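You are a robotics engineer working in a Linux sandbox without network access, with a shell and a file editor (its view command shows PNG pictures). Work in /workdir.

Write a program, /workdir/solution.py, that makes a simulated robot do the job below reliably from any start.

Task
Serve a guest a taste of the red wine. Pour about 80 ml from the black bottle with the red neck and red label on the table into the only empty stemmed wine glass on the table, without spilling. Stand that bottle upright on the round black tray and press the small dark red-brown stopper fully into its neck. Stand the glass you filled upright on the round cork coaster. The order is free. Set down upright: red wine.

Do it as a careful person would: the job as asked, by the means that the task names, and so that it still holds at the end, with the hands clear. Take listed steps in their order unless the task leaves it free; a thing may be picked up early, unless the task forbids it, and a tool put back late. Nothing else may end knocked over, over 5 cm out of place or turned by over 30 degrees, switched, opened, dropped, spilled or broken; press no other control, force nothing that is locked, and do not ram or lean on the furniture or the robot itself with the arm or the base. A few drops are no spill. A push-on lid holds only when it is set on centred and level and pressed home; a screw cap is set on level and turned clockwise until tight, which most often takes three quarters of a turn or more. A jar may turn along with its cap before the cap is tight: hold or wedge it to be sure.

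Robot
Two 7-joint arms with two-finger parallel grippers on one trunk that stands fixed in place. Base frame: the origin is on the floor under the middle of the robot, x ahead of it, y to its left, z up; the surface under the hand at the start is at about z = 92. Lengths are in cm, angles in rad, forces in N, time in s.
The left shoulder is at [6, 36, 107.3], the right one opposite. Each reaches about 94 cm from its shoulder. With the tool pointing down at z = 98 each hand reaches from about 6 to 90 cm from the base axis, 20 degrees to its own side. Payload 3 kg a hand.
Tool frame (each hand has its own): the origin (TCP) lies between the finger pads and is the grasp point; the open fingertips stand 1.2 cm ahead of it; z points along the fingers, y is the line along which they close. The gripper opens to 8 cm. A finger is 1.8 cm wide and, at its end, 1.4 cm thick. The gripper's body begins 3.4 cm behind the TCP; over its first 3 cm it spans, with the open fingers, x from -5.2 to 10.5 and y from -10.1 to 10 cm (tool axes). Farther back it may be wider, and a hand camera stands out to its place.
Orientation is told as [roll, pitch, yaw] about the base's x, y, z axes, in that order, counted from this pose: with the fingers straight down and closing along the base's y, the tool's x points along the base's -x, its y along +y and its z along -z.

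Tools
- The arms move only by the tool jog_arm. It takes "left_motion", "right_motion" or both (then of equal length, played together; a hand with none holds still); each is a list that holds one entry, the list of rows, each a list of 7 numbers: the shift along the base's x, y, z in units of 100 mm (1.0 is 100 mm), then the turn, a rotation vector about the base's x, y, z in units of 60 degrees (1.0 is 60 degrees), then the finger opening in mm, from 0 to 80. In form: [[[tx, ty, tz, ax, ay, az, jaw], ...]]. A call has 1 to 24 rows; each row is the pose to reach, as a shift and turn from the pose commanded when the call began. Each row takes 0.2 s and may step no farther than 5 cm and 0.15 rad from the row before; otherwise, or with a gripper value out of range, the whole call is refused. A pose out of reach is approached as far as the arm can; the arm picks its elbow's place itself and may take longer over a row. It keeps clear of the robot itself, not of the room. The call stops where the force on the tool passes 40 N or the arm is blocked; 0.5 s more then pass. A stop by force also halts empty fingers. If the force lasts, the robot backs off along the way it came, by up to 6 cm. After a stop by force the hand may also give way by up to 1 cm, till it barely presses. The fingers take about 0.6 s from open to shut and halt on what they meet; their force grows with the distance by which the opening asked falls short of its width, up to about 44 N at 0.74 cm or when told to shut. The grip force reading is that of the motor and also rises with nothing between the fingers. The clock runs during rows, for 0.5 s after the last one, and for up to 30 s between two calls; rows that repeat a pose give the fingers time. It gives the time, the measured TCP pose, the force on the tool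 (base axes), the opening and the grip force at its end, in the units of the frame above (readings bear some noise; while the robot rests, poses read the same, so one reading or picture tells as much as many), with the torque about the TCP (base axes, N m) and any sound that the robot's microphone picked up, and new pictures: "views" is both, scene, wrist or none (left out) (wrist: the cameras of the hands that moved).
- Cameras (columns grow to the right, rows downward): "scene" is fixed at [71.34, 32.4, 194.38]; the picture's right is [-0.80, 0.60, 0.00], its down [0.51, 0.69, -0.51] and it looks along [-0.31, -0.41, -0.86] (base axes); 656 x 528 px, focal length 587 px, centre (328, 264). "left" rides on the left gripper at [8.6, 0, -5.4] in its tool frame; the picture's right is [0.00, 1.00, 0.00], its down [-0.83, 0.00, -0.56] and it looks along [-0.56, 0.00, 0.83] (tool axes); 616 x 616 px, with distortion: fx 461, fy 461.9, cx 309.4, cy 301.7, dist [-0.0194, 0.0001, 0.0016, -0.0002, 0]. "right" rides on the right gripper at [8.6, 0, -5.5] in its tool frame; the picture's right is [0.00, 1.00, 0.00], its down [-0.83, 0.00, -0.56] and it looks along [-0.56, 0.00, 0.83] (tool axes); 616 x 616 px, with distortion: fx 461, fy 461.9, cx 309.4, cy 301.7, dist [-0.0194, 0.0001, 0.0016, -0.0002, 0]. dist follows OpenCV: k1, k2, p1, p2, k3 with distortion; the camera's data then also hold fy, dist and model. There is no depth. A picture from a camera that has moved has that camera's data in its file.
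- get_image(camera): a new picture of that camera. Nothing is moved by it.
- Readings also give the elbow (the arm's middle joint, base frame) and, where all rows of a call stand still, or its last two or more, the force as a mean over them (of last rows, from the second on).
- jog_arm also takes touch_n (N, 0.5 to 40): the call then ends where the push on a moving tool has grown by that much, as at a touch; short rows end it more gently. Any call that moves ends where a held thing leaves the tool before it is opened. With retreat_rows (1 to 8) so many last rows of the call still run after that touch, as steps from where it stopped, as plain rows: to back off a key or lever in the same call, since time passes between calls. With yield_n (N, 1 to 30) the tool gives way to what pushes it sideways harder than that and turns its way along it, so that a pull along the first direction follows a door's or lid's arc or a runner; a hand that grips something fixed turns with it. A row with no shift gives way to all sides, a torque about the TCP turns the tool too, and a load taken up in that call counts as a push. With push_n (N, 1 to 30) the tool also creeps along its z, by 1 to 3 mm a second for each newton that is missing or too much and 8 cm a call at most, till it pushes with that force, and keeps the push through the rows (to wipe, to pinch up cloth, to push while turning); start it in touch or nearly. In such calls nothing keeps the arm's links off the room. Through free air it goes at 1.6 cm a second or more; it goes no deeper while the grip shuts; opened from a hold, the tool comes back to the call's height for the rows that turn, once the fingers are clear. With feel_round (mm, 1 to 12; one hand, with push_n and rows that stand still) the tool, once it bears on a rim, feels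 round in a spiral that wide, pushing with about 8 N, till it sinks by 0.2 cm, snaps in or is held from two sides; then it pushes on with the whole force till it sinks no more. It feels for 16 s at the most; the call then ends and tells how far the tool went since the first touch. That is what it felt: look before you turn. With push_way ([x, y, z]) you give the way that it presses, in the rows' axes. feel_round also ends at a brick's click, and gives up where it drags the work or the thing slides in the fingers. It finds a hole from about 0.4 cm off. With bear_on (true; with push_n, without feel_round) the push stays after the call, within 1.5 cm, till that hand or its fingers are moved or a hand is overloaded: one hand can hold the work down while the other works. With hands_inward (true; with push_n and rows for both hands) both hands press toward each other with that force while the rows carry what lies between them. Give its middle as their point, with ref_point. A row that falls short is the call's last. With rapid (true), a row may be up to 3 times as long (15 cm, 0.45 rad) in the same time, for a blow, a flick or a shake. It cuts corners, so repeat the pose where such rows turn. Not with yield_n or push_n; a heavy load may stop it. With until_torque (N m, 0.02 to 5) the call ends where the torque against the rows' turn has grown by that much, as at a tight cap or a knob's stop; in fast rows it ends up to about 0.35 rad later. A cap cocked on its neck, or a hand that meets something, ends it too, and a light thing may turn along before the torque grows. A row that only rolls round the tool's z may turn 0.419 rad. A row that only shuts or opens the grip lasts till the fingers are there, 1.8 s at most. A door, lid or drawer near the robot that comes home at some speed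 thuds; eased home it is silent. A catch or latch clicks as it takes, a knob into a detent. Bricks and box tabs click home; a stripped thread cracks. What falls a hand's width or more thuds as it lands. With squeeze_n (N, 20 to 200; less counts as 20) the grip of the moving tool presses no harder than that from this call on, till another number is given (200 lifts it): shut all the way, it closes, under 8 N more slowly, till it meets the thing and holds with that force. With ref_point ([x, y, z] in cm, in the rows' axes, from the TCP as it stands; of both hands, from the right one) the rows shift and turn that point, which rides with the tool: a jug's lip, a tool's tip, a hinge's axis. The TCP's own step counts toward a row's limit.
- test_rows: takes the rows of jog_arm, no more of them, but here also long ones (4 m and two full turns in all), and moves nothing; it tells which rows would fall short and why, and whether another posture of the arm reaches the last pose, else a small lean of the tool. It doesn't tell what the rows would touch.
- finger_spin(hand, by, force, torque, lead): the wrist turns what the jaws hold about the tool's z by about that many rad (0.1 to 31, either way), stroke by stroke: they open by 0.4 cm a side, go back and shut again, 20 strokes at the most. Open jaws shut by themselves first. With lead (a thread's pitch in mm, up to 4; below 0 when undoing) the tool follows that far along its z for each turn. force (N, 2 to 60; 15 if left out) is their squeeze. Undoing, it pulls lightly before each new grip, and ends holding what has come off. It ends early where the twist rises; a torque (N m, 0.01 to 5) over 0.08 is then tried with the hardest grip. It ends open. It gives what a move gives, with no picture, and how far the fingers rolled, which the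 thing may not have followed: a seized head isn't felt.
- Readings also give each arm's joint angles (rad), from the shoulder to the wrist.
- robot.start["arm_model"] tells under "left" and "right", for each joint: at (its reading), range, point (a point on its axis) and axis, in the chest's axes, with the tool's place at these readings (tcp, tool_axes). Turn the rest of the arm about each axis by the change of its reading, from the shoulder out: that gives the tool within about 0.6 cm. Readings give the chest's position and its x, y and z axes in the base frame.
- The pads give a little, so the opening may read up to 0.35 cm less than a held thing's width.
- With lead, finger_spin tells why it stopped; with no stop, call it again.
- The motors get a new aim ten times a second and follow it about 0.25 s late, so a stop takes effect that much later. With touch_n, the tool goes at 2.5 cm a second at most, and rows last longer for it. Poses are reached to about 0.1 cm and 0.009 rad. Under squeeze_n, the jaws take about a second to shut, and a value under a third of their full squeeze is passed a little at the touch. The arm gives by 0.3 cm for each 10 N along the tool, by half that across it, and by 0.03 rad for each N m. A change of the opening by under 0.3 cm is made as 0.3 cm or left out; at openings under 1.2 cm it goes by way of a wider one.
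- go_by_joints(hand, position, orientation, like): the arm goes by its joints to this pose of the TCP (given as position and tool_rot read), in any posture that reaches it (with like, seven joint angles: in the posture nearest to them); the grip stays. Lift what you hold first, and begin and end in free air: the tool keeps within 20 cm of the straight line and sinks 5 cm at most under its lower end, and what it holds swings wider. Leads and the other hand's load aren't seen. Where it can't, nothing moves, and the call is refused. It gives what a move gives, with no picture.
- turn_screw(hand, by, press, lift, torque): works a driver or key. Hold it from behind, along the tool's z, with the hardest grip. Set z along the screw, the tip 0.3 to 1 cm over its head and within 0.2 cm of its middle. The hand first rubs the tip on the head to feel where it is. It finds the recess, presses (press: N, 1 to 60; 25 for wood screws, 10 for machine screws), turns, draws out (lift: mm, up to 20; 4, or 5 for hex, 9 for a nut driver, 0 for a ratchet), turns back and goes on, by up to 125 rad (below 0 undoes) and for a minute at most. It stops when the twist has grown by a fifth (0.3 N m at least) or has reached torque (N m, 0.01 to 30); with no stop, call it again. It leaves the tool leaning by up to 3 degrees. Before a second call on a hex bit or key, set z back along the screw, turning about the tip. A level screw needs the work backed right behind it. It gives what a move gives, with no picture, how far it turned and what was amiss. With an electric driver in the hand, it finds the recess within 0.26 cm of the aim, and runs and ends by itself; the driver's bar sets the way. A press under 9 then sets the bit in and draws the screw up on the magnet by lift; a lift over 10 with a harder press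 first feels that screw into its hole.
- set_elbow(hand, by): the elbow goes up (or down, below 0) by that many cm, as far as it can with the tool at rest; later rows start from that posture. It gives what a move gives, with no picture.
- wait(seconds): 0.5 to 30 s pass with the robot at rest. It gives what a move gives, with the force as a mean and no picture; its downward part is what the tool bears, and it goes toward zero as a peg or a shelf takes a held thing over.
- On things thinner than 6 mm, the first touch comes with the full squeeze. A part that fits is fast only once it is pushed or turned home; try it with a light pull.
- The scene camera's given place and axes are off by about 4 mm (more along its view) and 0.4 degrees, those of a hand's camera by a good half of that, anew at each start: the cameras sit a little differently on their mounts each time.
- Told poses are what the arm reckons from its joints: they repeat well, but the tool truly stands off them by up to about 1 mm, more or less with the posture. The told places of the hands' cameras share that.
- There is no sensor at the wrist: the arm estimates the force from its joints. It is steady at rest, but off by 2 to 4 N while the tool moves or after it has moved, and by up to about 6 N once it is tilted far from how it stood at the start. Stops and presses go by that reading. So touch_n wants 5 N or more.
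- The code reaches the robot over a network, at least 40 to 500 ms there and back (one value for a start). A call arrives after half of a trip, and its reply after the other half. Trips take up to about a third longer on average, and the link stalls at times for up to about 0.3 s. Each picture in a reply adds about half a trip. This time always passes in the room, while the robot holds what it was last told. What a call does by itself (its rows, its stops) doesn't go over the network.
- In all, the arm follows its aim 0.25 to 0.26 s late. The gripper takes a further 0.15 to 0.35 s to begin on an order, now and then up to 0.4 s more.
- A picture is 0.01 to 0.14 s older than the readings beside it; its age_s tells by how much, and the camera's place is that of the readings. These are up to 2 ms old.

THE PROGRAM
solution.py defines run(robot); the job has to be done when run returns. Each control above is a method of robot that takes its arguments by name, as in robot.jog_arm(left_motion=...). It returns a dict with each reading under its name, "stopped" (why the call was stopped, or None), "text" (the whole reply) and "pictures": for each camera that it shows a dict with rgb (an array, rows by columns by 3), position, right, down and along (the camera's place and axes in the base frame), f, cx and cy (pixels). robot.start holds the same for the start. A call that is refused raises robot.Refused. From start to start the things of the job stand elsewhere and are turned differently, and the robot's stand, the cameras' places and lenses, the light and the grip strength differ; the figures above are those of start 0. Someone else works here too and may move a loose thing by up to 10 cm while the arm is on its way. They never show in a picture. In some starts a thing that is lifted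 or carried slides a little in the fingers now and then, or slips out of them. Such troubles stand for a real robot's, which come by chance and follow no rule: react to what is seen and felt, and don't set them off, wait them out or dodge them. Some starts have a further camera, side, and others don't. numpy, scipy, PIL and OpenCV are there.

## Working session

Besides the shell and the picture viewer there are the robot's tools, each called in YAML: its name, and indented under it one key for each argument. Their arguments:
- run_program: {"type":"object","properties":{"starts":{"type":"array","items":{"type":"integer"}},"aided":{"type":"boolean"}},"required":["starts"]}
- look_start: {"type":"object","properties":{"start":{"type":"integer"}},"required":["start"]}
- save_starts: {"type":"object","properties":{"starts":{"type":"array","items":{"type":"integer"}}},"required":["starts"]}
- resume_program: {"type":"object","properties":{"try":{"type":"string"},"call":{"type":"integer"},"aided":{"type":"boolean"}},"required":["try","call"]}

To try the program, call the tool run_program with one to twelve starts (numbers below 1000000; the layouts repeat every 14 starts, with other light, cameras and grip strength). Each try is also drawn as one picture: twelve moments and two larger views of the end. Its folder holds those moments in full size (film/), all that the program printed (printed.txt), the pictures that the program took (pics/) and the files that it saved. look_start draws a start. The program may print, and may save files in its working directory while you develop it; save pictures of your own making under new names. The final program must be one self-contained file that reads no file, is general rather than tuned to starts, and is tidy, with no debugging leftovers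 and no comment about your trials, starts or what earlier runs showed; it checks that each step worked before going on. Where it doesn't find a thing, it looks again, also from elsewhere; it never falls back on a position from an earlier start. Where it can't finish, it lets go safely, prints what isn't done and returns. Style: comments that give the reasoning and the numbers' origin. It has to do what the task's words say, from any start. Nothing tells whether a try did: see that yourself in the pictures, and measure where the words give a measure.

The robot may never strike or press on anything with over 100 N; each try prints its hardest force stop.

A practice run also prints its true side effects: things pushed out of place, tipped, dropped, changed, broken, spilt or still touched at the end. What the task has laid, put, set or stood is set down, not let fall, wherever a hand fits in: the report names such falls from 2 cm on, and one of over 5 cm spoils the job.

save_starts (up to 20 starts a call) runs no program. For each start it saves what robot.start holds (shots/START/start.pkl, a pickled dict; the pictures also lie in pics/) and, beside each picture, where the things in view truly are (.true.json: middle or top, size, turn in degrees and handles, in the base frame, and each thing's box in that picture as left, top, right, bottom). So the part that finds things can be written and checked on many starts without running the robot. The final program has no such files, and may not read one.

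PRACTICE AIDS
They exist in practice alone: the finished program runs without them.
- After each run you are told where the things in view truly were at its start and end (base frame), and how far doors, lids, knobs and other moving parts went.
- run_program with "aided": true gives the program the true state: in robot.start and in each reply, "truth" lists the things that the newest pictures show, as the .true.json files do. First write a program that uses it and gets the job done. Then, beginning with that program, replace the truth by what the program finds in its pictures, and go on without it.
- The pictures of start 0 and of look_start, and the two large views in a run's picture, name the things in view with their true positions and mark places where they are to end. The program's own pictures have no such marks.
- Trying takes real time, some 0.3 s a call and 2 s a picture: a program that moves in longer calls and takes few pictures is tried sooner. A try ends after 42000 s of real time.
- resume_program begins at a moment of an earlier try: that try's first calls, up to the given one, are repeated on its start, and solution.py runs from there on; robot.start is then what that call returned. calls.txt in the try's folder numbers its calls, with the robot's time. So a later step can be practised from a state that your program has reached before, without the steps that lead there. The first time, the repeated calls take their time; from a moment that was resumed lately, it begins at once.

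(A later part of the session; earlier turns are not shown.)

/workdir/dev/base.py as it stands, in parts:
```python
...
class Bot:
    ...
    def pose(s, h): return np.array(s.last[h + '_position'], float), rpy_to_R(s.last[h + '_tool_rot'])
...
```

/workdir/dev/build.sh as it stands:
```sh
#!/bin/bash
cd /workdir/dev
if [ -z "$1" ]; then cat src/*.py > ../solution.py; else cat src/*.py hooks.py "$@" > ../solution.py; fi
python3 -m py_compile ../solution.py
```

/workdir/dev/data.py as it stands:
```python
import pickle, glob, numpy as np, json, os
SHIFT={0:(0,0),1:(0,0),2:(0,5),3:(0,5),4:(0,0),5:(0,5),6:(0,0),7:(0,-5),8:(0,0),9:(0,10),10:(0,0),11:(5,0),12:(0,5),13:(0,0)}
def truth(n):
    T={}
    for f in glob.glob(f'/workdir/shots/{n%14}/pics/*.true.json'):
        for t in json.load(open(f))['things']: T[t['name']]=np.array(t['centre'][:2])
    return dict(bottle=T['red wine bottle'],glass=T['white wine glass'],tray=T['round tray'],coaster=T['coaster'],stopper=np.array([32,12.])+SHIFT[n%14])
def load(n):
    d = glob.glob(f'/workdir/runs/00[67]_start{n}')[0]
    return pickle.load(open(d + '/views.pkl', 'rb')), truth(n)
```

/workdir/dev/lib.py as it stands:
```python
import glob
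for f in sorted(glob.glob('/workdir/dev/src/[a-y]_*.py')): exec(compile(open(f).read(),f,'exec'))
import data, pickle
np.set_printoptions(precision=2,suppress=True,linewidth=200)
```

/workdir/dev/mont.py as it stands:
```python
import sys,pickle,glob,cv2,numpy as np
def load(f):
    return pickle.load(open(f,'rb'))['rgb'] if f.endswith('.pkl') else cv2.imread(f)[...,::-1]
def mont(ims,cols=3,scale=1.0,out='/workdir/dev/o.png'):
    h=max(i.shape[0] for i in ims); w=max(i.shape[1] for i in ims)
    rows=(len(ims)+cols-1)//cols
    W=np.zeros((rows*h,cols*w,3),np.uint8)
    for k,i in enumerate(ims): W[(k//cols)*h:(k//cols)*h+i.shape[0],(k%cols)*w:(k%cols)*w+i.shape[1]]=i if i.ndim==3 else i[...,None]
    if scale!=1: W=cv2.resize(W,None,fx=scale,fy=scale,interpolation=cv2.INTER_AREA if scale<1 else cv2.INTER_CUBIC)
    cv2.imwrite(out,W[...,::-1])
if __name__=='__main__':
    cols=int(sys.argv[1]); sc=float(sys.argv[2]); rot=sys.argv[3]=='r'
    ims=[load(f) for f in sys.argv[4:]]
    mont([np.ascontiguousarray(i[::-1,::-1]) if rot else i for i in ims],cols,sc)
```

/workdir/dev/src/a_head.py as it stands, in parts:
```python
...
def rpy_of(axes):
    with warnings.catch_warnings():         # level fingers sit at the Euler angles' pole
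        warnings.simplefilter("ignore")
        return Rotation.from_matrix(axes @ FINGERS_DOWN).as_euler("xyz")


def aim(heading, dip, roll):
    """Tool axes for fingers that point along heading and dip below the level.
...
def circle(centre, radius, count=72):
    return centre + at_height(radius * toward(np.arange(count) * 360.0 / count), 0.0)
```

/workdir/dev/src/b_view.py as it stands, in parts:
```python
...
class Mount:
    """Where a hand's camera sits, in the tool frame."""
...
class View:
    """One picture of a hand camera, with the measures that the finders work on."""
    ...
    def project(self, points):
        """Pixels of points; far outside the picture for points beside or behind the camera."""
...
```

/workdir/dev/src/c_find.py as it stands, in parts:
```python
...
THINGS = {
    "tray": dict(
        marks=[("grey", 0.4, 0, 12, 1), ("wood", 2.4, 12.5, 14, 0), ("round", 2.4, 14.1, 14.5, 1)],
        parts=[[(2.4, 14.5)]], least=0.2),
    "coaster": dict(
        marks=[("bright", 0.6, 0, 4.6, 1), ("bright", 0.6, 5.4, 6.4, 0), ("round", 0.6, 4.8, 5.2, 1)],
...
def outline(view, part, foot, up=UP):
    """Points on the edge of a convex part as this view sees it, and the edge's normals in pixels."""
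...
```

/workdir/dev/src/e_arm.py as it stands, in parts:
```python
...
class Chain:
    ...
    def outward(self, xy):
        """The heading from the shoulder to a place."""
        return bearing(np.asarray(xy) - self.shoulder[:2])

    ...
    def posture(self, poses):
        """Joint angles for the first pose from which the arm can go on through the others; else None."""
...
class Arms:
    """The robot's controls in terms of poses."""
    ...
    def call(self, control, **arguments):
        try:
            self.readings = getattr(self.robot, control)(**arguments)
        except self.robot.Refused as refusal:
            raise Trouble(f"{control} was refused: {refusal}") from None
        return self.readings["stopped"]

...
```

```bash
cd /workdir/runs; cut -c1-170 010_start0/log.txt | head -60; echo; tail -12 010_start9/log.txt | cut -c1-170; tail -4 010_start7/log.txt | cut -c1-170
```

```text
   5.5 go_b l [ 46.02  24.   139.98] q[ 0.3 -0.5  0.   1.8 -0.1  1.5 -2.8] F[ 0.  1. -0.] w8.0    
  10.7 go_b r [ 46.01 -21.95 140.01] q[ 0.4 -0.5  0.   1.8 -0.1  1.5 -2.8] F[-1. -1.  1.] w8.0    
  12.3 go_b r [ 65.99 -26.04 139.99] q[ 0.2 -0.1 -0.   1.6 -0.1  1.1 -2.9] F[0. 0. 3.] w8.0    
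  15.2 go_b r [ 24.76 -71.3  138.01] q[-1.  -0.7 -0.1  2.1 -0.1  1.2 -3.1] F[0. 0. 0.] w8.0    
  16.6 go_b l [ 66.01  24.01 140.02] q[ 0.3 -0.1 -0.   1.6 -0.2  1.1 -2.9] F[0. 0. 0.] w8.0    
  19.0 go_b l [ 62.     0.1  140.01] q[ 0.4  0.1  0.2  1.4 -0.2  1.1 -2.8] F[1. 0. 1.] w8.0    
   v006 tray [50.26  2.33 92.  ] score 0.483  err [-0.04  0.13  0.  ] 0.0
   v006 coaster [ 27.38 -27.84  92.  ] score 0.147  err [-0.12 -0.14  0.  ] 0.0
   v006 stopper [31.87 12.15 92.  ] score 0.207  err  
   v006 bottle [71.39 -7.93 92.  ] score 0.049  err [-0.21  0.07  0.  ] 0.0
   v006 glass [73.23  3.71 92.  ] score 0.020  err [-0.07  0.11  0.  ] 0.0
floor 92.0 [array([ 8.42,  0.17, -5.78]), array([ 8.23, -0.13, -5.  ])]
  34.5 go_b l [ 73.17   3.67 138.05] q[-0.4  0.3  1.   1.4 -0.   0.6 -3.4] F[ 2.  1. -0.] w8.0    
  35.3 jog_ l [ 73.27   3.68 137.95] q[-0.4  0.3  1.   1.4 -0.   0.6 -3.4] F[0. 0. 0.] w8.0    
   v007 glass [73.2   3.73 92.  ] score 0.093  err [-0.1   0.13  0.  ] 0.0
  38.7 jog_ l [ 73.21   3.77 126.51] q[-0.5  0.3  1.1  1.7 -0.1  0.3 -3.4] F[ 0. -1. -1.] w8.0    
   v008 glass [73.19  3.74 92.  ] score 0.081  err [-0.11  0.14  0.  ] 0.0
  41.9 jog_ l [ 73.19   3.74 116.94] q[-0.5  0.4  1.   1.9 -0.3  0.1 -3.3] F[-0.  0.  0.] w8.0    
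   v009 glass [73.06  3.73 92.  ] score 0.083  err [-0.24  0.13  0.  ] 0.0
  44.1 jog_ l [ 73.03   3.72 116.97] q[-0.5  0.4  1.   1.9 -0.3  0.1 -3.3] F[0. 1. 0.] w8.0    
  46.8 jog_ l [ 73.07   3.79 112.51] q[-0.4  0.5  0.9  1.9 -0.3  0.  -3.3] F[ 0. -1.  0.] w8.0 {'touch_n': 7}   
  48.6 jog_ l [ 73.07   3.81 112.51] q[-0.4  0.5  0.9  1.9 -0.3  0.  -3.3] F[ 0. -0.  0.] w7.32 {'squeeze_n': 25}   
  50.4 jog_ l [ 73.03   3.65 116.55] q[-0.5  0.4  1.   1.9 -0.3  0.1 -3.3] F[-1. -0. -2.] w7.32    
  53.6 jog_ l [ 62.62   9.45 116.54] q[-1.9  0.1  2.2  2.3 -0.5 -0.1 -2.8] F[ 1. -0. -2.] w7.32    
   v010 tray [50.02  2.36 92.  ] score 0.101 NOT FOUND err [-0.28  0.16  0.  ] 0.0
  57.1 jog_ l [ 51.62   9.93 116.5 ] q[-2.1  0.5  2.6  2.5 -1.4  0.4 -1.7] F[ 2. -1.  2.] w7.32    
   v011 tray [50.05  2.27 92.  ] score 0.256  err [-0.25  0.07  0.  ] 0.0
  61.9 jog_ l [ 51.41   9.85 112.85] q[-1.9  0.4  2.4  2.5 -1.7  0.4 -1.6] F[2. 0. 0.] w7.32 {'touch_n': 5} stopped in row 14 (left hand): the force on the tool changed b
  65.1 jog_ l [ 51.43   9.88 112.75] q[-1.9  0.4  2.4  2.5 -1.6  0.4 -1.6] F[ 2.  0. -1.] w8.0    
  65.9 jog_ l [ 51.44   9.86 112.85] q[-1.9  0.4  2.4  2.5 -1.7  0.4 -1.6] F[ 1.  0. -0.] w8.0    
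  68.3 jog_ l [ 51.34   9.89 138.06] q[-1.8  0.6  2.6  2.1 -1.   0.9 -2.2] F[2. 1. 1.] w8.0    
  75.5 go_b l [ 43.43  23.27 138.03] q[ 0.  -0.6 -0.   2.1  0.7  1.5  1.9] F[-2.  1. -3.] w8.0    
   v012 tray [50.21  2.36 92.  ] score 0.464  err [-0.09  0.16  0.  ] 0.0
   v012 glass [50.31 12.24 92.4 ] score 0.143  err [-1.29  2.54  0.  ] 0.0
  84.2 go_b l [ 50.35  12.26 137.99] q[ 0.5 -0.4  0.   1.9 -0.2  1.2 -2.8] F[ 0.  3. -0.] w8.0    
  85.0 jog_ l [ 50.28  12.15 137.97] q[ 0.5 -0.4  0.   1.9 -0.2  1.2 -2.8] F[ 0.  3. -0.] w8.0    
   v013 glass [51.56  9.91 92.4 ] score 0.233  err [-0.04  0.21  0.  ] 0.0
  87.4 go_b l [ 51.55   9.9  138.04] q[ 0.5 -0.3  0.   1.8 -0.2  1.2 -2.8] F[ 1.  3. -1.] w8.0    
  88.2 jog_ l [ 51.57   9.93 137.99] q[ 0.5 -0.3  0.   1.8 -0.2  1.2 -2.8] F[ 2.  2. -1.] w8.0    
   v014 glass [51.62  9.82 92.4 ] score 0.209  err [0.02 0.12 0.  ] 0.0
  91.5 jog_ l [ 51.59   9.78 126.89] q[ 0.5 -0.4  0.   2.1 -0.2  0.9 -2.8] F[ 1. -0.  1.] w8.0    
   v015 glass [51.42  9.96 92.4 ] score 0.214  err [-0.18  0.26  0.  ] 0.0
  94.5 jog_ l [ 51.5    9.94 117.41] q[ 0.5 -0.4  0.   2.4 -0.2  0.7 -2.7] F[ 1.  1. -1.] w8.0    
   v016 glass [44.37 15.25 92.  ] score 0.070  err [-7.23  5.55 -0.4 ] 0.0
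  96.7 jog_ l [ 51.37  10.05 117.31] q[ 0.5 -0.4  0.   2.4 -0.2  0.6 -2.7] F[ 1.  0. -0.] w8.0    
  98.7 jog_ l [ 51.42   9.98 138.1 ] q[ 0.6 -0.3  0.   1.8 -0.2  1.2 -2.8] F[1. 2. 0.] w8.0    
 100.8 go_b l [ 44.43  15.17 138.  ] q[ 0.5 -0.6  0.   2.  -0.1  1.2 -2.8] F[ 1.  2. -0.] w8.0    
 101.7 jog_ l [ 44.34  15.24 138.  ] q[ 0.5 -0.6  0.   2.  -0.1  1.2 -2.8] F[ 2.  2. -0.] w8.0    
   v017 glass [51.52  9.95 92.4 ] score 0.235  err [-0.08  0.25  0.  ] 0.0
 105.2 go_b l [ 51.46  10.03 137.96] q[ 0.5 -0.3  0.   1.8 -0.1  1.2 -2.8] F[ 2.  2. -0.] w8.0    
 106.2 jog_ l [ 51.55   9.97 138.09] q[ 0.5 -0.3  0.   1.8 -0.1  1.2 -2.8] F[3. 2. 0.] w8.0    
   v018 glass [51.61  9.83 92.4 ] score 0.211  err [0.01 0.13 0.  ] 0.0
 110.2 jog_ l [ 51.67   9.72 126.89] q[ 0.5 -0.4  0.   2.1 -0.2  0.9 -2.8] F[2. 1. 1.] w8.0    
   v019 glass [51.41  9.97 92.4 ] score 0.208  err [-0.19  0.27  0.  ] 0.0
 113.2 jog_ l [ 51.44   9.98 117.35] q[ 0.5 -0.4  0.   2.4 -0.2  0.7 -2.7] F[ 0.  1. -2.] w8.0    
   v020 glass [42.66 13.92 92.  ] score 0.073  err [-8.94  4.22 -0.4 ] 0.0
 115.4 jog_ l [ 51.42   9.96 117.36] q[ 0.5 -0.4  0.   2.4 -0.2  0.7 -2.7] F[ 0.  1. -2.] w8.0    
 117.4 jog_ l [ 51.38   9.98 138.  ] q[ 0.5 -0.3  0.   1.8 -0.2  1.2 -2.8] F[-0.  1. -2.] w8.0    
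TROUBLE the glass keeps moving

  57.7 jog_ l [ 55.29  27.7  116.53] q[ 0.2 -0.5 -0.1  2.6 -0.7  0.3 -2.3] F[ 2. -0. -1.] w7.34    
   v011 tray [55.24 19.97 92.  ] score 0.320  err [-0.06 -0.03  0.  ] 0.0
  62.9 jog_ l [ 55.26  27.61 113.  ] q[ 0.2 -0.4 -0.1  2.6 -0.8  0.2 -2.2] F[ 2. -0. -0.] w7.34 {'touch_n': 5} stopped in row 13 (left hand): the force on the tool change
  65.5 jog_ l [ 55.25  27.61 113.  ] q[ 0.2 -0.4 -0.1  2.6 -0.8  0.2 -2.2] F[ 2. -0. -0.] w8.0    
  66.5 jog_ l [ 55.26  27.6  113.  ] q[ 0.2 -0.4 -0.1  2.6 -0.8  0.2 -2.2] F[ 2. -0.  0.] w8.0    
  69.1 jog_ l [ 55.26  27.68 138.  ] q[ 0.4 -0.5 -0.2  2.1 -0.4  0.9 -2.6] F[ 2. -0.  0.] w8.0    
  76.1 go_b l [ 42.03  37.52 137.94] q[-0.4 -0.7 -0.   2.1  0.7  1.5  1.9] F[ 0. -0.  1.] w8.0    
   v012 tray [55.27 19.96 92.  ] score 0.481  err [-0.03 -0.04  0.  ] 0.0
   v012 glass [55.46 27.53 92.4 ] score 0.192  err [0.06 0.03 0.  ] 0.0
  79.1 go_b l [ 42.02  37.52 137.94] q[-0.4 -0.7 -0.   2.1  0.7  1.5  1.9] F[ 0. -0.  1.] w8.0    
REFUSED go_by_joints was refused: it found no way there; nothing moved
TROUBLE go_by_joints was refused: it found no way there; nothing moved
   v006 glass [ 63.73 -18.58  92.  ] score 0.019  err [-0.17  0.02  0.  ] 0.0
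floor 92.0 [array([ 8.57,  0.14, -5.66]), array([ 8.75, -0.12, -5.36])]
REFUSED go_by_joints was refused: it found no way there; nothing moved
TROUBLE go_by_joints was refused: it found no way there; nothing moved
```

```bash
cd /workdir/dev; cat >> lib.py <<'E'
from mont import mont
def V(run,n):
    d=pickle.load(open(glob.glob(f'/workdir/runs/{run}')[0]+f'/v{n:03d}.pkl','rb'))
    m=Mount.__new__(Mount); m.place,m.axes=d['mount']
    v=View(d['pic'],d['tool'],d['opening'],m); v.truth=d['truth']; v.hand=d['hand']; return v
def draw(v,parts,foot,col=(0,255,0),im=None,step=3):
    im=v.rgb.copy() if im is None else im
    for part in parts:
        for u in v.project(outline(v,part,np.array(foot,float))[0])[::step]: cv2.circle(im,(int(round(u[0])),int(round(u[1]))),1,col,-1)
    return im
E
python3 - <<'E'
from lib import *
ims=[]
for n in (9,10,11,12,15,16):
    v=V('010_start0',n); im=v.rgb.copy()
    if n not in (10,11): im=draw(v,THINGS['glass']['parts'],v.truth['glass'][:3],step=5)
    im[v.free==0]=im[v.free==0]*0.6+np.array([0,0,100]); ims.append(im)
mont(ims,3,1.0)
E
```

```text
(no output)
```

View /workdir/dev/o.png

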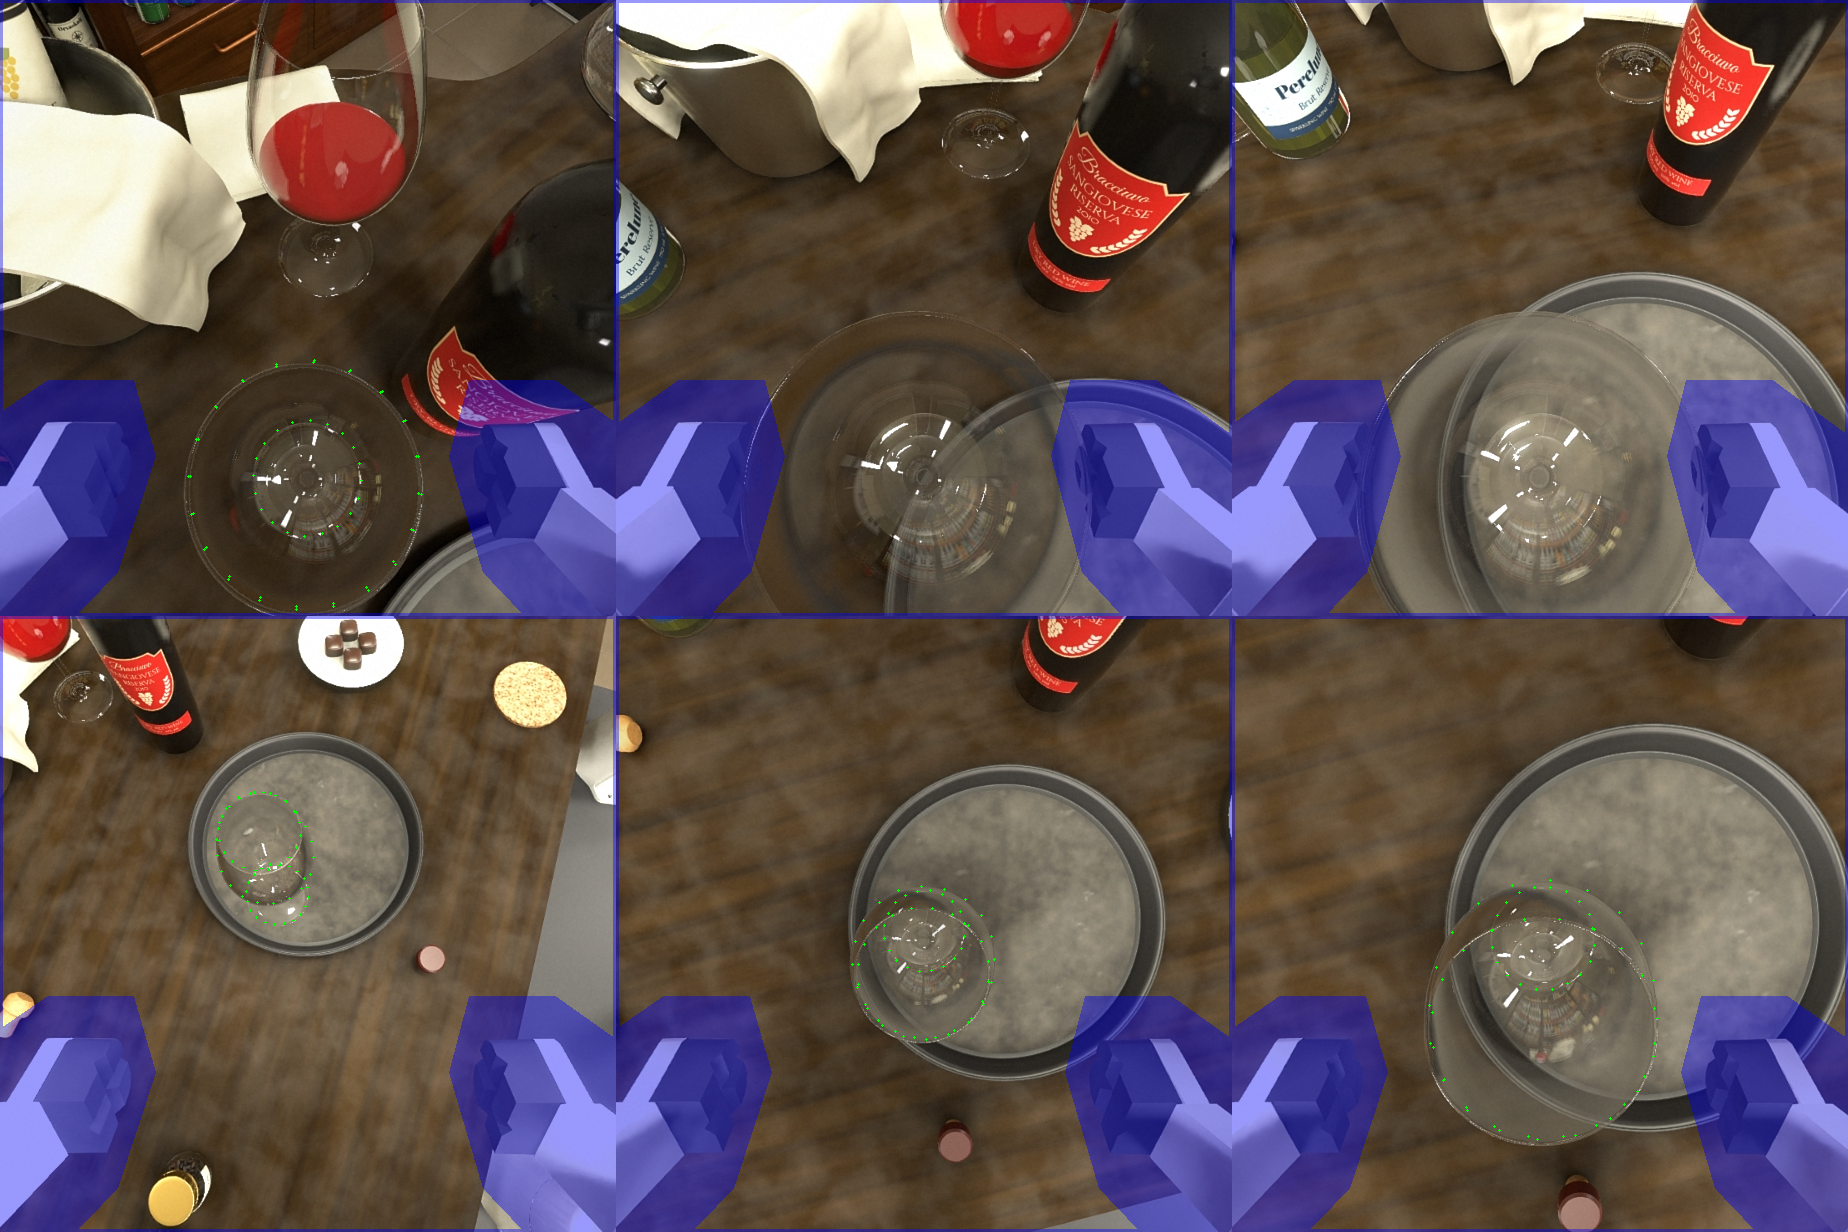

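```bash
cd /workdir/dev; cat > z0.py <<'E'
def run(robot):
    a = Arms(robot)
    def T(hand, xy, z, off, dip, like=True):
        c = a.chains[hand]; pose = np.array([*xy, z, c.outward(xy) + off, dip, 180.]); q = c.posture([pose])
        if q is None: print('ik ', hand, pose); return False
        kw = dict(like=q.tolist()) if like else {}
        try:
            a.call('go_by_joints', hand=hand, position=pose[:3].tolist(), orientation=rpy_of(aim(*pose[3:])).tolist(), **kw)
            print('ok ', hand, pose, like, q, np.array(a.readings[hand + '_joint angles'])); return True
        except Trouble as t: print('NO ', hand, pose, like, q, str(t)[25:60])
    T('left', (46, 24), 140, 15, 60); T('right', (25, -71), 138, 0, 60)
    for xy in ((63.7, -18.6), (81.1, 1.8)):
        for z, dip, off in ((138, 45, 0), (138, 45, 15), (138, 35, 15), (134, 45, 15), (130, 45, 15), (134, 35, 15)):
            if T('left', xy, z, off, dip) or T('left', xy, z, off, dip, False): T('left', (62, 10), 140, 15, 54)
    T('left', (42, 37.5), 138, -35, 45)
    for xy in ((81, -10), (82, -31.5), (68, -8)):
        for z, off in ((138, -45), (138, -30), (134, -30), (138, -15)):
            if T('right', xy, z, off, 15) or T('right', xy, z, off, 15, False): T('right', (25, -71), 138, 0, 60)
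E
./build.sh z0.py
```

```text
(no output)
```

run_program:
  starts: [2]
  aided: true

```text
start 2: the program ran to its end; ended at 98 s after 46 calls; force stops 0; side effects: none; picture: runs/011_start2/film.png
truly, at the start (base frame, cm): red wine bottle middle [72.9, -25.3, 108.6], turned 119.0 degrees; white wine glass middle [75.1, 23.5, 102.6], turned -114.0 degrees; round tray middle [53.3, 13.0, 93.2], turned -90.0 degrees; coaster middle [31.5, -9.4, 92.3], turned 16.0 degrees
truly, at the end (base frame, cm): red wine bottle middle [72.9, -25.3, 108.6], turned 119.0 degrees; white wine glass middle [75.1, 23.5, 102.6], turned -114.0 degrees; round tray middle [53.3, 13.0, 93.2], turned -90.0 degrees; coaster middle [31.5, -9.4, 92.3], turned 16.0 degrees
.88  0.25 -2.18]  it found no way there; nothing mov
NO  right [ 81.   -10.   138.     4.11  15.   180.  ] False [ 0.41  0.33 -0.13  1.36 -0.88  0.25 -2.18]  it found no way there; nothing mov
NO  right [ 82.   -31.5  138.   -41.62  15.   180.  ] True [ 0.18  0.31  0.04  1.28 -1.28  0.96 -1.73]  it found no way there; nothing mov
NO  right [ 82.   -31.5  138.   -41.62  15.   180.  ] False [ 0.18  0.31  0.04  1.28 -1.28  0.96 -1.73]  it found no way there; nothing mov
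ok  right [ 82.   -31.5  138.   -26.62  15.   180.  ] True [ 0.11  0.23  0.    1.42 -1.22  0.6  -1.82] [ 0.1   0.23  0.01  1.43 -1.23  0.59 -1.82]
ok  right [ 25.   -71.   138.   -61.49  60.   180.  ] True [-1.04 -0.71 -0.02  2.11 -0.02  1.23 -3.12] [-0.96 -0.71 -0.06  2.1  -0.07  1.23 -3.08]
ok  right [ 82.   -31.5  134.   -26.62  15.   180.  ] True [ 0.12  0.22 -0.01  1.5  -1.33  0.57 -1.69] [ 0.12  0.23 -0.01  1.5  -1.32  0.57 -1.69]
ok  right [ 25.   -71.   138.   -61.49  60.   180.  ] True [-1.04 -0.71 -0.02  2.11 -0.02  1.23 -3.12] [-0.96 -0.72 -0.07  2.11 -0.07  1.22 -3.08]
ok  right [ 82.   -31.5  138.   -11.62  15.   180.  ] True [-0.02  0.21  0.04  1.5  -1.05  0.26 -2.05] [-0.02  0.21  0.05  1.49 -1.07  0.27 -2.04]
ok  right [ 25.   -71.   138.   -61.49  60.   180.  ] True [-1.04 -0.71 -0.02  2.11 -0.02  1.23 -3.12] [-0.96 -0.72 -0.07  2.11 -0.07  1.23 -3.08]
NO  right [ 68.    -8.   138.   -20.71  15.   180.  ] True [ 0.52  0.03  0.07  1.64 -1.32  0.95 -1.63]  it found no way there; nothing mov
NO  right [ 68.    -8.   138.   -20.71  15.   180.  ] False [ 0.52  0.03  0.07  1.64 -1.32  0.95 -1.63]  it found no way there; nothing mov
NO  right [ 68.    -8.   138.    -5.71  15.   180.  ] True [ 0.49 -0.04 -0.    1.75 -1.3   0.58 -1.72]  it found no way there; nothing mov
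NO  right [ 68.    -8.   138.    -5.71  15.   180.  ] False [ 0.49 -0.04 -0.    1.75 -1.3   0.58 -1.72]  it found no way there; nothing mov
ok  right [ 68.    -8.   134.    -5.71  15.   180.  ] True [ 0.48 -0.04 -0.    1.82 -1.41  0.56 -1.59] [ 0.38 -0.04  0.1   1.82 -1.41  0.56 -1.59]
ok  right [ 25.   -71.   138.   -61.49  60.   180.  ] True [-1.04 -0.71 -0.02  2.11 -0.02  1.23 -3.12] [-0.96 -0.71 -0.07  2.1  -0.07  1.23 -3.08]
ok  right [ 68.    -8.   138.     9.29  15.   180.  ] True [ 0.44 -0.05 -0.07  1.8  -1.18  0.22 -1.92] [ 0.36 -0.05  0.01  1.8  -1.16  0.22 -1.93]
ok  right [ 25.   -71.   138.   -61.49  60.   180.  ] True [-1.04 -0.71 -0.02  2.11 -0.02  1.23 -3.12] [-0.96 -0.72 -0.07  2.11 -0.07  1.23 -3.09]
```

```bash
cd /workdir/dev; ls -la . src; cat build.sh; cat src/a_head.py src/b_view.py
```

```text
.:
total 6216
drwxr-xr-x 3 agent agent    4096 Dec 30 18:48 .
drwxr-xr-x 8 agent agent    4096 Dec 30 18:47 ..
-rw-r--r-- 1 agent agent    6117 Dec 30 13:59 base.py
-rwxr-xr-x 1 agent agent     170 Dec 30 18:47 build.sh
-rw-r--r-- 1 agent agent     630 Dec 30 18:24 data.py
-rw-r--r-- 1 agent agent    1711 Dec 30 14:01 ex1.py
-rw-r--r-- 1 agent agent    2780 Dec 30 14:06 ex2.py
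-rw-r--r-- 1 agent agent    1920 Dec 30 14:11 ex3.py
-rw-r--r-- 1 agent agent    1411 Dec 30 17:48 ex4.py
-rw-r--r-- 1 agent agent    1936 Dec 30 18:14 ex5.py
-rw-r--r-- 1 agent agent    2043 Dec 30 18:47 hooks.py
-rw-r--r-- 1 agent agent     728 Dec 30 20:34 lib.py
-rw-r--r-- 1 agent agent     849 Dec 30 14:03 mont.py
-rw-r--r-- 1 agent agent 3051470 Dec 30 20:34 o.png
-rw-r--r-- 1 agent agent 3192343 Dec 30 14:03 o1.png
-rw-r--r-- 1 agent agent     949 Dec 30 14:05 prof.py
drwxr-xr-x 2 agent agent    4096 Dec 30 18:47 src
-rw-r--r-- 1 agent agent    1097 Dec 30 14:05 t1.py
-rw-r--r-- 1 agent agent     830 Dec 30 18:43 t10.py
-rw-r--r-- 1 agent agent    1051 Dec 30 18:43 t11.py
-rw-r--r-- 1 agent agent     358 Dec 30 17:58 t2.py
-rw-r--r-- 1 agent agent     998 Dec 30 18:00 t3.py
-rw-r--r-- 1 agent agent    1550 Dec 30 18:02 t4.py
-rw-r--r-- 1 agent agent    2455 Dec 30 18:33 t5.py
-rw-r--r-- 1 agent agent     812 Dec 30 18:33 t6.py
-rw-r--r-- 1 agent agent     697 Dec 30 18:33 t7.py
-rw-r--r-- 1 agent agent     510 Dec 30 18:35 t8.py
-rw-r--r-- 1 agent agent     898 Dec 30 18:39 t9.py
-rw-r--r-- 1 agent agent    1246 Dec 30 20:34 z0.py
-rw-r--r-- 1 agent agent     314 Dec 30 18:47 z1.py

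src:
total 64
drwxr-xr-x 2 agent agent  4096 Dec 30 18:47 .
drwxr-xr-x 3 agent agent  4096 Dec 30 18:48 ..
-rw-r--r-- 1 agent agent  2962 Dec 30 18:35 a_head.py
-rw-r--r-- 1 agent agent  6782 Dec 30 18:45 b_view.py
-rw-r--r-- 1 agent agent  6619 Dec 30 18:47 c_find.py
-rw-r--r-- 1 agent agent  5181 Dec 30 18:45 d_room.py
-rw-r--r-- 1 agent agent  8796 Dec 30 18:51 e_arm.py
-rw-r--r-- 1 agent agent 13743 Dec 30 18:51 g_job.py
#!/bin/bash
cd /workdir/dev
if [ -z "$1" ]; then cat src/*.py > ../solution.py; else cat src/*.py hooks.py "$@" > ../solution.py; fi
python3 -m py_compile ../solution.py
"""Serve a taste of red wine with the two-armed robot.

The empty glass and the bottle are first brought to the tray, where both hands reach
them and nothing stands in the way. The right hand pours while the left hand's camera
reads the level. Then the bottle is stood on the tray and stoppered, and the glass is
taken to the coaster.

Lengths are in cm, forces in N and angles in degrees unless noted. Heights of things
count from their foot. Their shapes were measured in close pictures and with the jaws.
"""
import warnings

import cv2
import numpy as np
from scipy import ndimage, sparse
from scipy.sparse.csgraph import dijkstra
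from scipy.spatial.transform import Rotation

HANDS = ("left", "right")
UP = np.array([0.0, 0.0, 1.0])
TABLE_Z = 92.0                          # as told; checked against the pictures
AREA = (16.0, 104.0, -62.0, 56.0)       # x and y limits of what the arms can work on

# Outlines as (height, radius) pairs.
GLASS_FOOT = [(0.2, 3.85)]
GLASS_BOWL = [(9.5, 1.9), (10, 2.45), (11, 3.3), (12, 3.8), (13, 4.1), (14, 4.27), (15, 4.3),
              (16, 4.27), (17, 4.15), (18, 4.0), (19, 3.8), (20, 3.6), (21.2, 3.3)]
GLASS_H, BOTTLE_H, STOPPER_H, PLUG_H = 21.2, 33.3, 3.4, 1.7
BOTTLE_R, TRAY_FLOOR, COASTER_H = 3.75, 0.4, 0.6


class Trouble(Exception):
    """A step can't be finished."""


# ---------------------------------------------------------------- geometry

FINGERS_DOWN = np.diag([-1.0, 1.0, -1.0])


def turn(vector):
    return cv2.Rodrigues(np.asarray(vector, float))[0]


def turn_between(start, end):
    return Rotation.from_matrix(end @ start.T).as_rotvec()


def axes_of(rpy):
    return Rotation.from_euler("xyz", rpy).as_matrix() @ FINGERS_DOWN


def rpy_of(axes):
    with warnings.catch_warnings():         # level fingers sit at the Euler angles' pole
        warnings.simplefilter("ignore")
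        return Rotation.from_matrix(axes @ FINGERS_DOWN).as_euler("xyz")


def aim(heading, dip, roll):
    """Tool axes for fingers that point along heading and dip below the level.

    At roll 0 the camera is under the hand, at +-180 on top of it.
    """
    heading, dip, roll = np.radians([heading, dip, roll])
    return turn([0, 0, heading]) @ turn([0, dip - np.pi / 2, 0]) @ FINGERS_DOWN @ turn([0, 0, roll])


def toward(heading):
    heading = np.radians(heading)
    return np.stack([np.cos(heading), np.sin(heading)], -1)


def bearing(vector):
    return np.degrees(np.arctan2(vector[..., 1], vector[..., 0]))


def length(vector):
    return np.linalg.norm(vector, axis=-1)


def grid(box, step):
    xs, ys = np.arange(box[0], box[1], step), np.arange(box[2], box[3], step)
    return np.stack(np.meshgrid(xs, ys, indexing="ij"), -1)


def at_height(xy, z):
    xy = np.asarray(xy, float)
    return np.concatenate([xy, np.broadcast_to(z, xy.shape[:-1])[..., None]], -1)


def circle(centre, radius, count=72):
    return centre + at_height(radius * toward(np.arange(count) * 360.0 / count), 0.0)


# ---------------------------------------------------------------- pictures

def blur(image, sigma):
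    return cv2.GaussianBlur(image, (0, 0), sigma)


def sample(image, pixels):
    """Interpolated values of an image at an array of (column, row) places; 0 outside it."""
    flat = np.nan_to_num(pixels).reshape(-1, 2).astype(np.float32)
    padded = np.resize(flat, (-(-len(flat) // 1000), 1000, 2))      # remap wants short rows
    values = cv2.remap(image, padded, None, cv2.INTER_LINEAR)
    return values.reshape(-1, *image.shape[2:])[:len(flat)].reshape(pixels.shape[:-1] + image.shape[2:])


def ramp(value, low, high):
    return np.clip((value - low) / (high - low), 0, 1)


# The corner where a dark pad meets its white finger: its place in the tool frame with
# open jaws, its mean pixel over many camera mountings, and its two edges in pixels.
PAD_CORNER = np.array([0.9, 4.91, -0.65])
PAD_PIXELS = np.array([[40.8, 495.0], [576.7, 494.8]])
PAD_EDGES = np.array([[29.5, -56.0], [28.5, 49.0]])
# What a finger hides, as points in the tool frame counted from its pad's face.
FINGER = np.array([[x, y, z] for x in (-1.3, 1.3) for y, z in ((-0.3, 1.6), (1.6, 1.6), (-0.3, -1.2), (4.5, -3.4), (1.2, -3.4))])


class Mount:
    """Where a hand's camera sits, in the tool frame."""

    def __init__(self, picture, tool):
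        self.axes = np.array([picture["right"], picture["down"], picture["along"]]) @ tool[1]
        self.place = (np.array(picture["position"]) - tool[0]) @ tool[1]

    def calibrate(self, views):
        """Correct the place from where the open fingers show in these views.

        The told place is off by some 2 mm, too much for the 3 mm of play round the glass.
        The fingers are so near that their shift in the picture is due to the place alone.
        """
        pixels = []
        for side in (0, 1):
            places = PAD_PIXELS[side] + grid((-45, 45.1, -45, 45.1), 0.5).reshape(-1, 2)
            pixels.append(places[sum(view.pad_corner_fit(places, side) for view in views).argmax()])
        rays = (np.array(pixels) - views[0].centre) / views[0].focal
        rays /= 1 + views[0].dist[0] * (rays ** 2).sum(1, keepdims=True)
        depth = 2 * PAD_CORNER[1] / (rays[1, 0] - rays[0, 0])
        place = PAD_CORNER * [1, 0, 1] - depth * np.append(rays.mean(0), 1) @ self.axes
        if abs(pixels[0][1] - pixels[1][1]) < 10 and length(place - self.place) < 1.1:
            self.place = place


class View:
    """One picture of a hand camera, with the measures that the finders work on."""

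    def __init__(self, picture, tool, opening, mount):
        self.rgb, self.tool, self.mount = picture["rgb"], tool, mount
        self.axes = mount.axes @ tool[1].T
        self.focal = np.array([picture["f"], picture.get("fy", picture["f"])])
        self.centre = np.array([picture["cx"], picture["cy"]])
        self.dist = picture.get("dist", np.zeros(5))
        # Logarithms make contrast and colour independent of exposure and colour cast.
        self.log = np.log(self.rgb.astype(np.float32) + 8)
        self.free = np.zeros(self.rgb.shape[:2], np.float32)
        self.free[3:-3, 3:-3] = 1
        for side in (-1, 1):
            finger = (FINGER + [0, opening / 2, 0]) * [1, side, 1]
            self.hide(tool[0] + finger @ tool[1].T)
        self.layers = {}

    @property
    def eye(self):
        return self.tool[0] + self.tool[1] @ self.mount.place

    def project(self, points):
        """Pixels of points; far outside the picture for points beside or behind the camera."""
        local = (np.asarray(points, float) - self.eye) @ self.axes.T
        depth = np.maximum(local[..., 2:], 0.3 * length(local)[..., None] + 1e-6)
        x, y = np.moveaxis(local[..., :2] / depth, -1, 0)
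        k1, k2, p1, p2, _ = self.dist
        r2 = x * x + y * y
        gain = 1 + r2 * (k1 + r2 * k2)
        bent = np.stack([x * gain + 2 * p1 * x * y + p2 * (r2 + 2 * x * x),
                         y * gain + 2 * p2 * x * y + p1 * (r2 + 2 * y * y)], -1)
        return np.where(local[..., 2:] > 0, self.centre + self.focal * bent, -1e3)

    def hide(self, points):
        """Leave out of all measures what the hull of these points covers."""
        hull = cv2.convexHull(self.project(points).astype(np.float32))
        cv2.fillConvexPoly(self.free, hull.astype(np.int32), 0)

    def layer(self, name):
        if not self.layers:
            self.make_layers()
        return self.layers[name]

    def make_layers(self):
        red, green, blue = np.moveaxis(blur(self.log, 1.2), -1, 0)
        colour = np.stack([(red + green + blue) / 3, red - green, green - blue], -1)
        # Colours are told against the table's own. It is the commonest brown on the
        # near part of the table; (4.45, 0.2, 0.31) is that brown in average light.
        pixels = self.project(at_height(grid((24, 84, -40, 40), 0.5), TABLE_Z))
        seen = sample(colour, pixels)[sample(self.free, pixels) > 0.99]
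        table = np.array([4.45, 0.2, 0.31])
        for reach in ((0.9, 0.14, 0.2), (0.5, 0.09, 0.14), (0.5, 0.09, 0.14)):
            alike = (np.abs(seen - table) < reach).all(1)
            if alike.sum() > 100:
                table = np.median(seen[alike], 0)
        light, reddish, yellowish = np.moveaxis(colour - table.astype(np.float32), -1, 0)
        # The grain and shadows of the wood stay within these limits.
        wood = ((light > -0.8) & (light < 0.55) & (reddish > -0.1) & (yellowish > -0.17)
                & (yellowish < 0.3) & (np.abs(reddish - 0.4 * yellowish) < 0.09))
        sharp = blur(self.log, 0.8)
        self.layers = {
            "wood": wood.astype(np.float32),
            "bright": ramp(light, 0.4, 0.75),
            "red": ramp(reddish, 0.3, 0.6),
            "maroon": ramp(reddish - 0.6 * yellowish, 0.04, 0.14),
            "grey": ramp(-reddish, 0.04, 0.11) * ramp(-light, -1.0, -0.8),
            "light": sharp.mean(2),
            "slope": np.dstack([cv2.Sobel(sharp, -1, 1, 0), cv2.Sobel(sharp, -1, 0, 1)]) / 8,
        }

    def pad_corner_fit(self, places, side):
        """How well each place shows both dark-to-light edges of a pad's corner."""
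        mirror = np.array([1 - 2 * side, 1])
        light, fit = blur(self.log.mean(2), 0.8), 1.0
        for edge in PAD_EDGES:
            outward = np.array([-abs(edge[1]), edge[0] * np.sign(edge[1])]) / length(edge) * mirror
            line = places[:, None] + np.linspace(0.15, 0.9, 12)[:, None] * edge * mirror
            inside = sample(np.ones_like(light), line + 1.2 * outward) > 0.99
            step = (sample(light, line + 1.2 * outward) - sample(light, line - 1.2 * outward)) * inside
            fit = fit * np.sqrt(np.maximum(step.sum(1) / np.maximum(inside.sum(1), 6), 0))
        return fit
```

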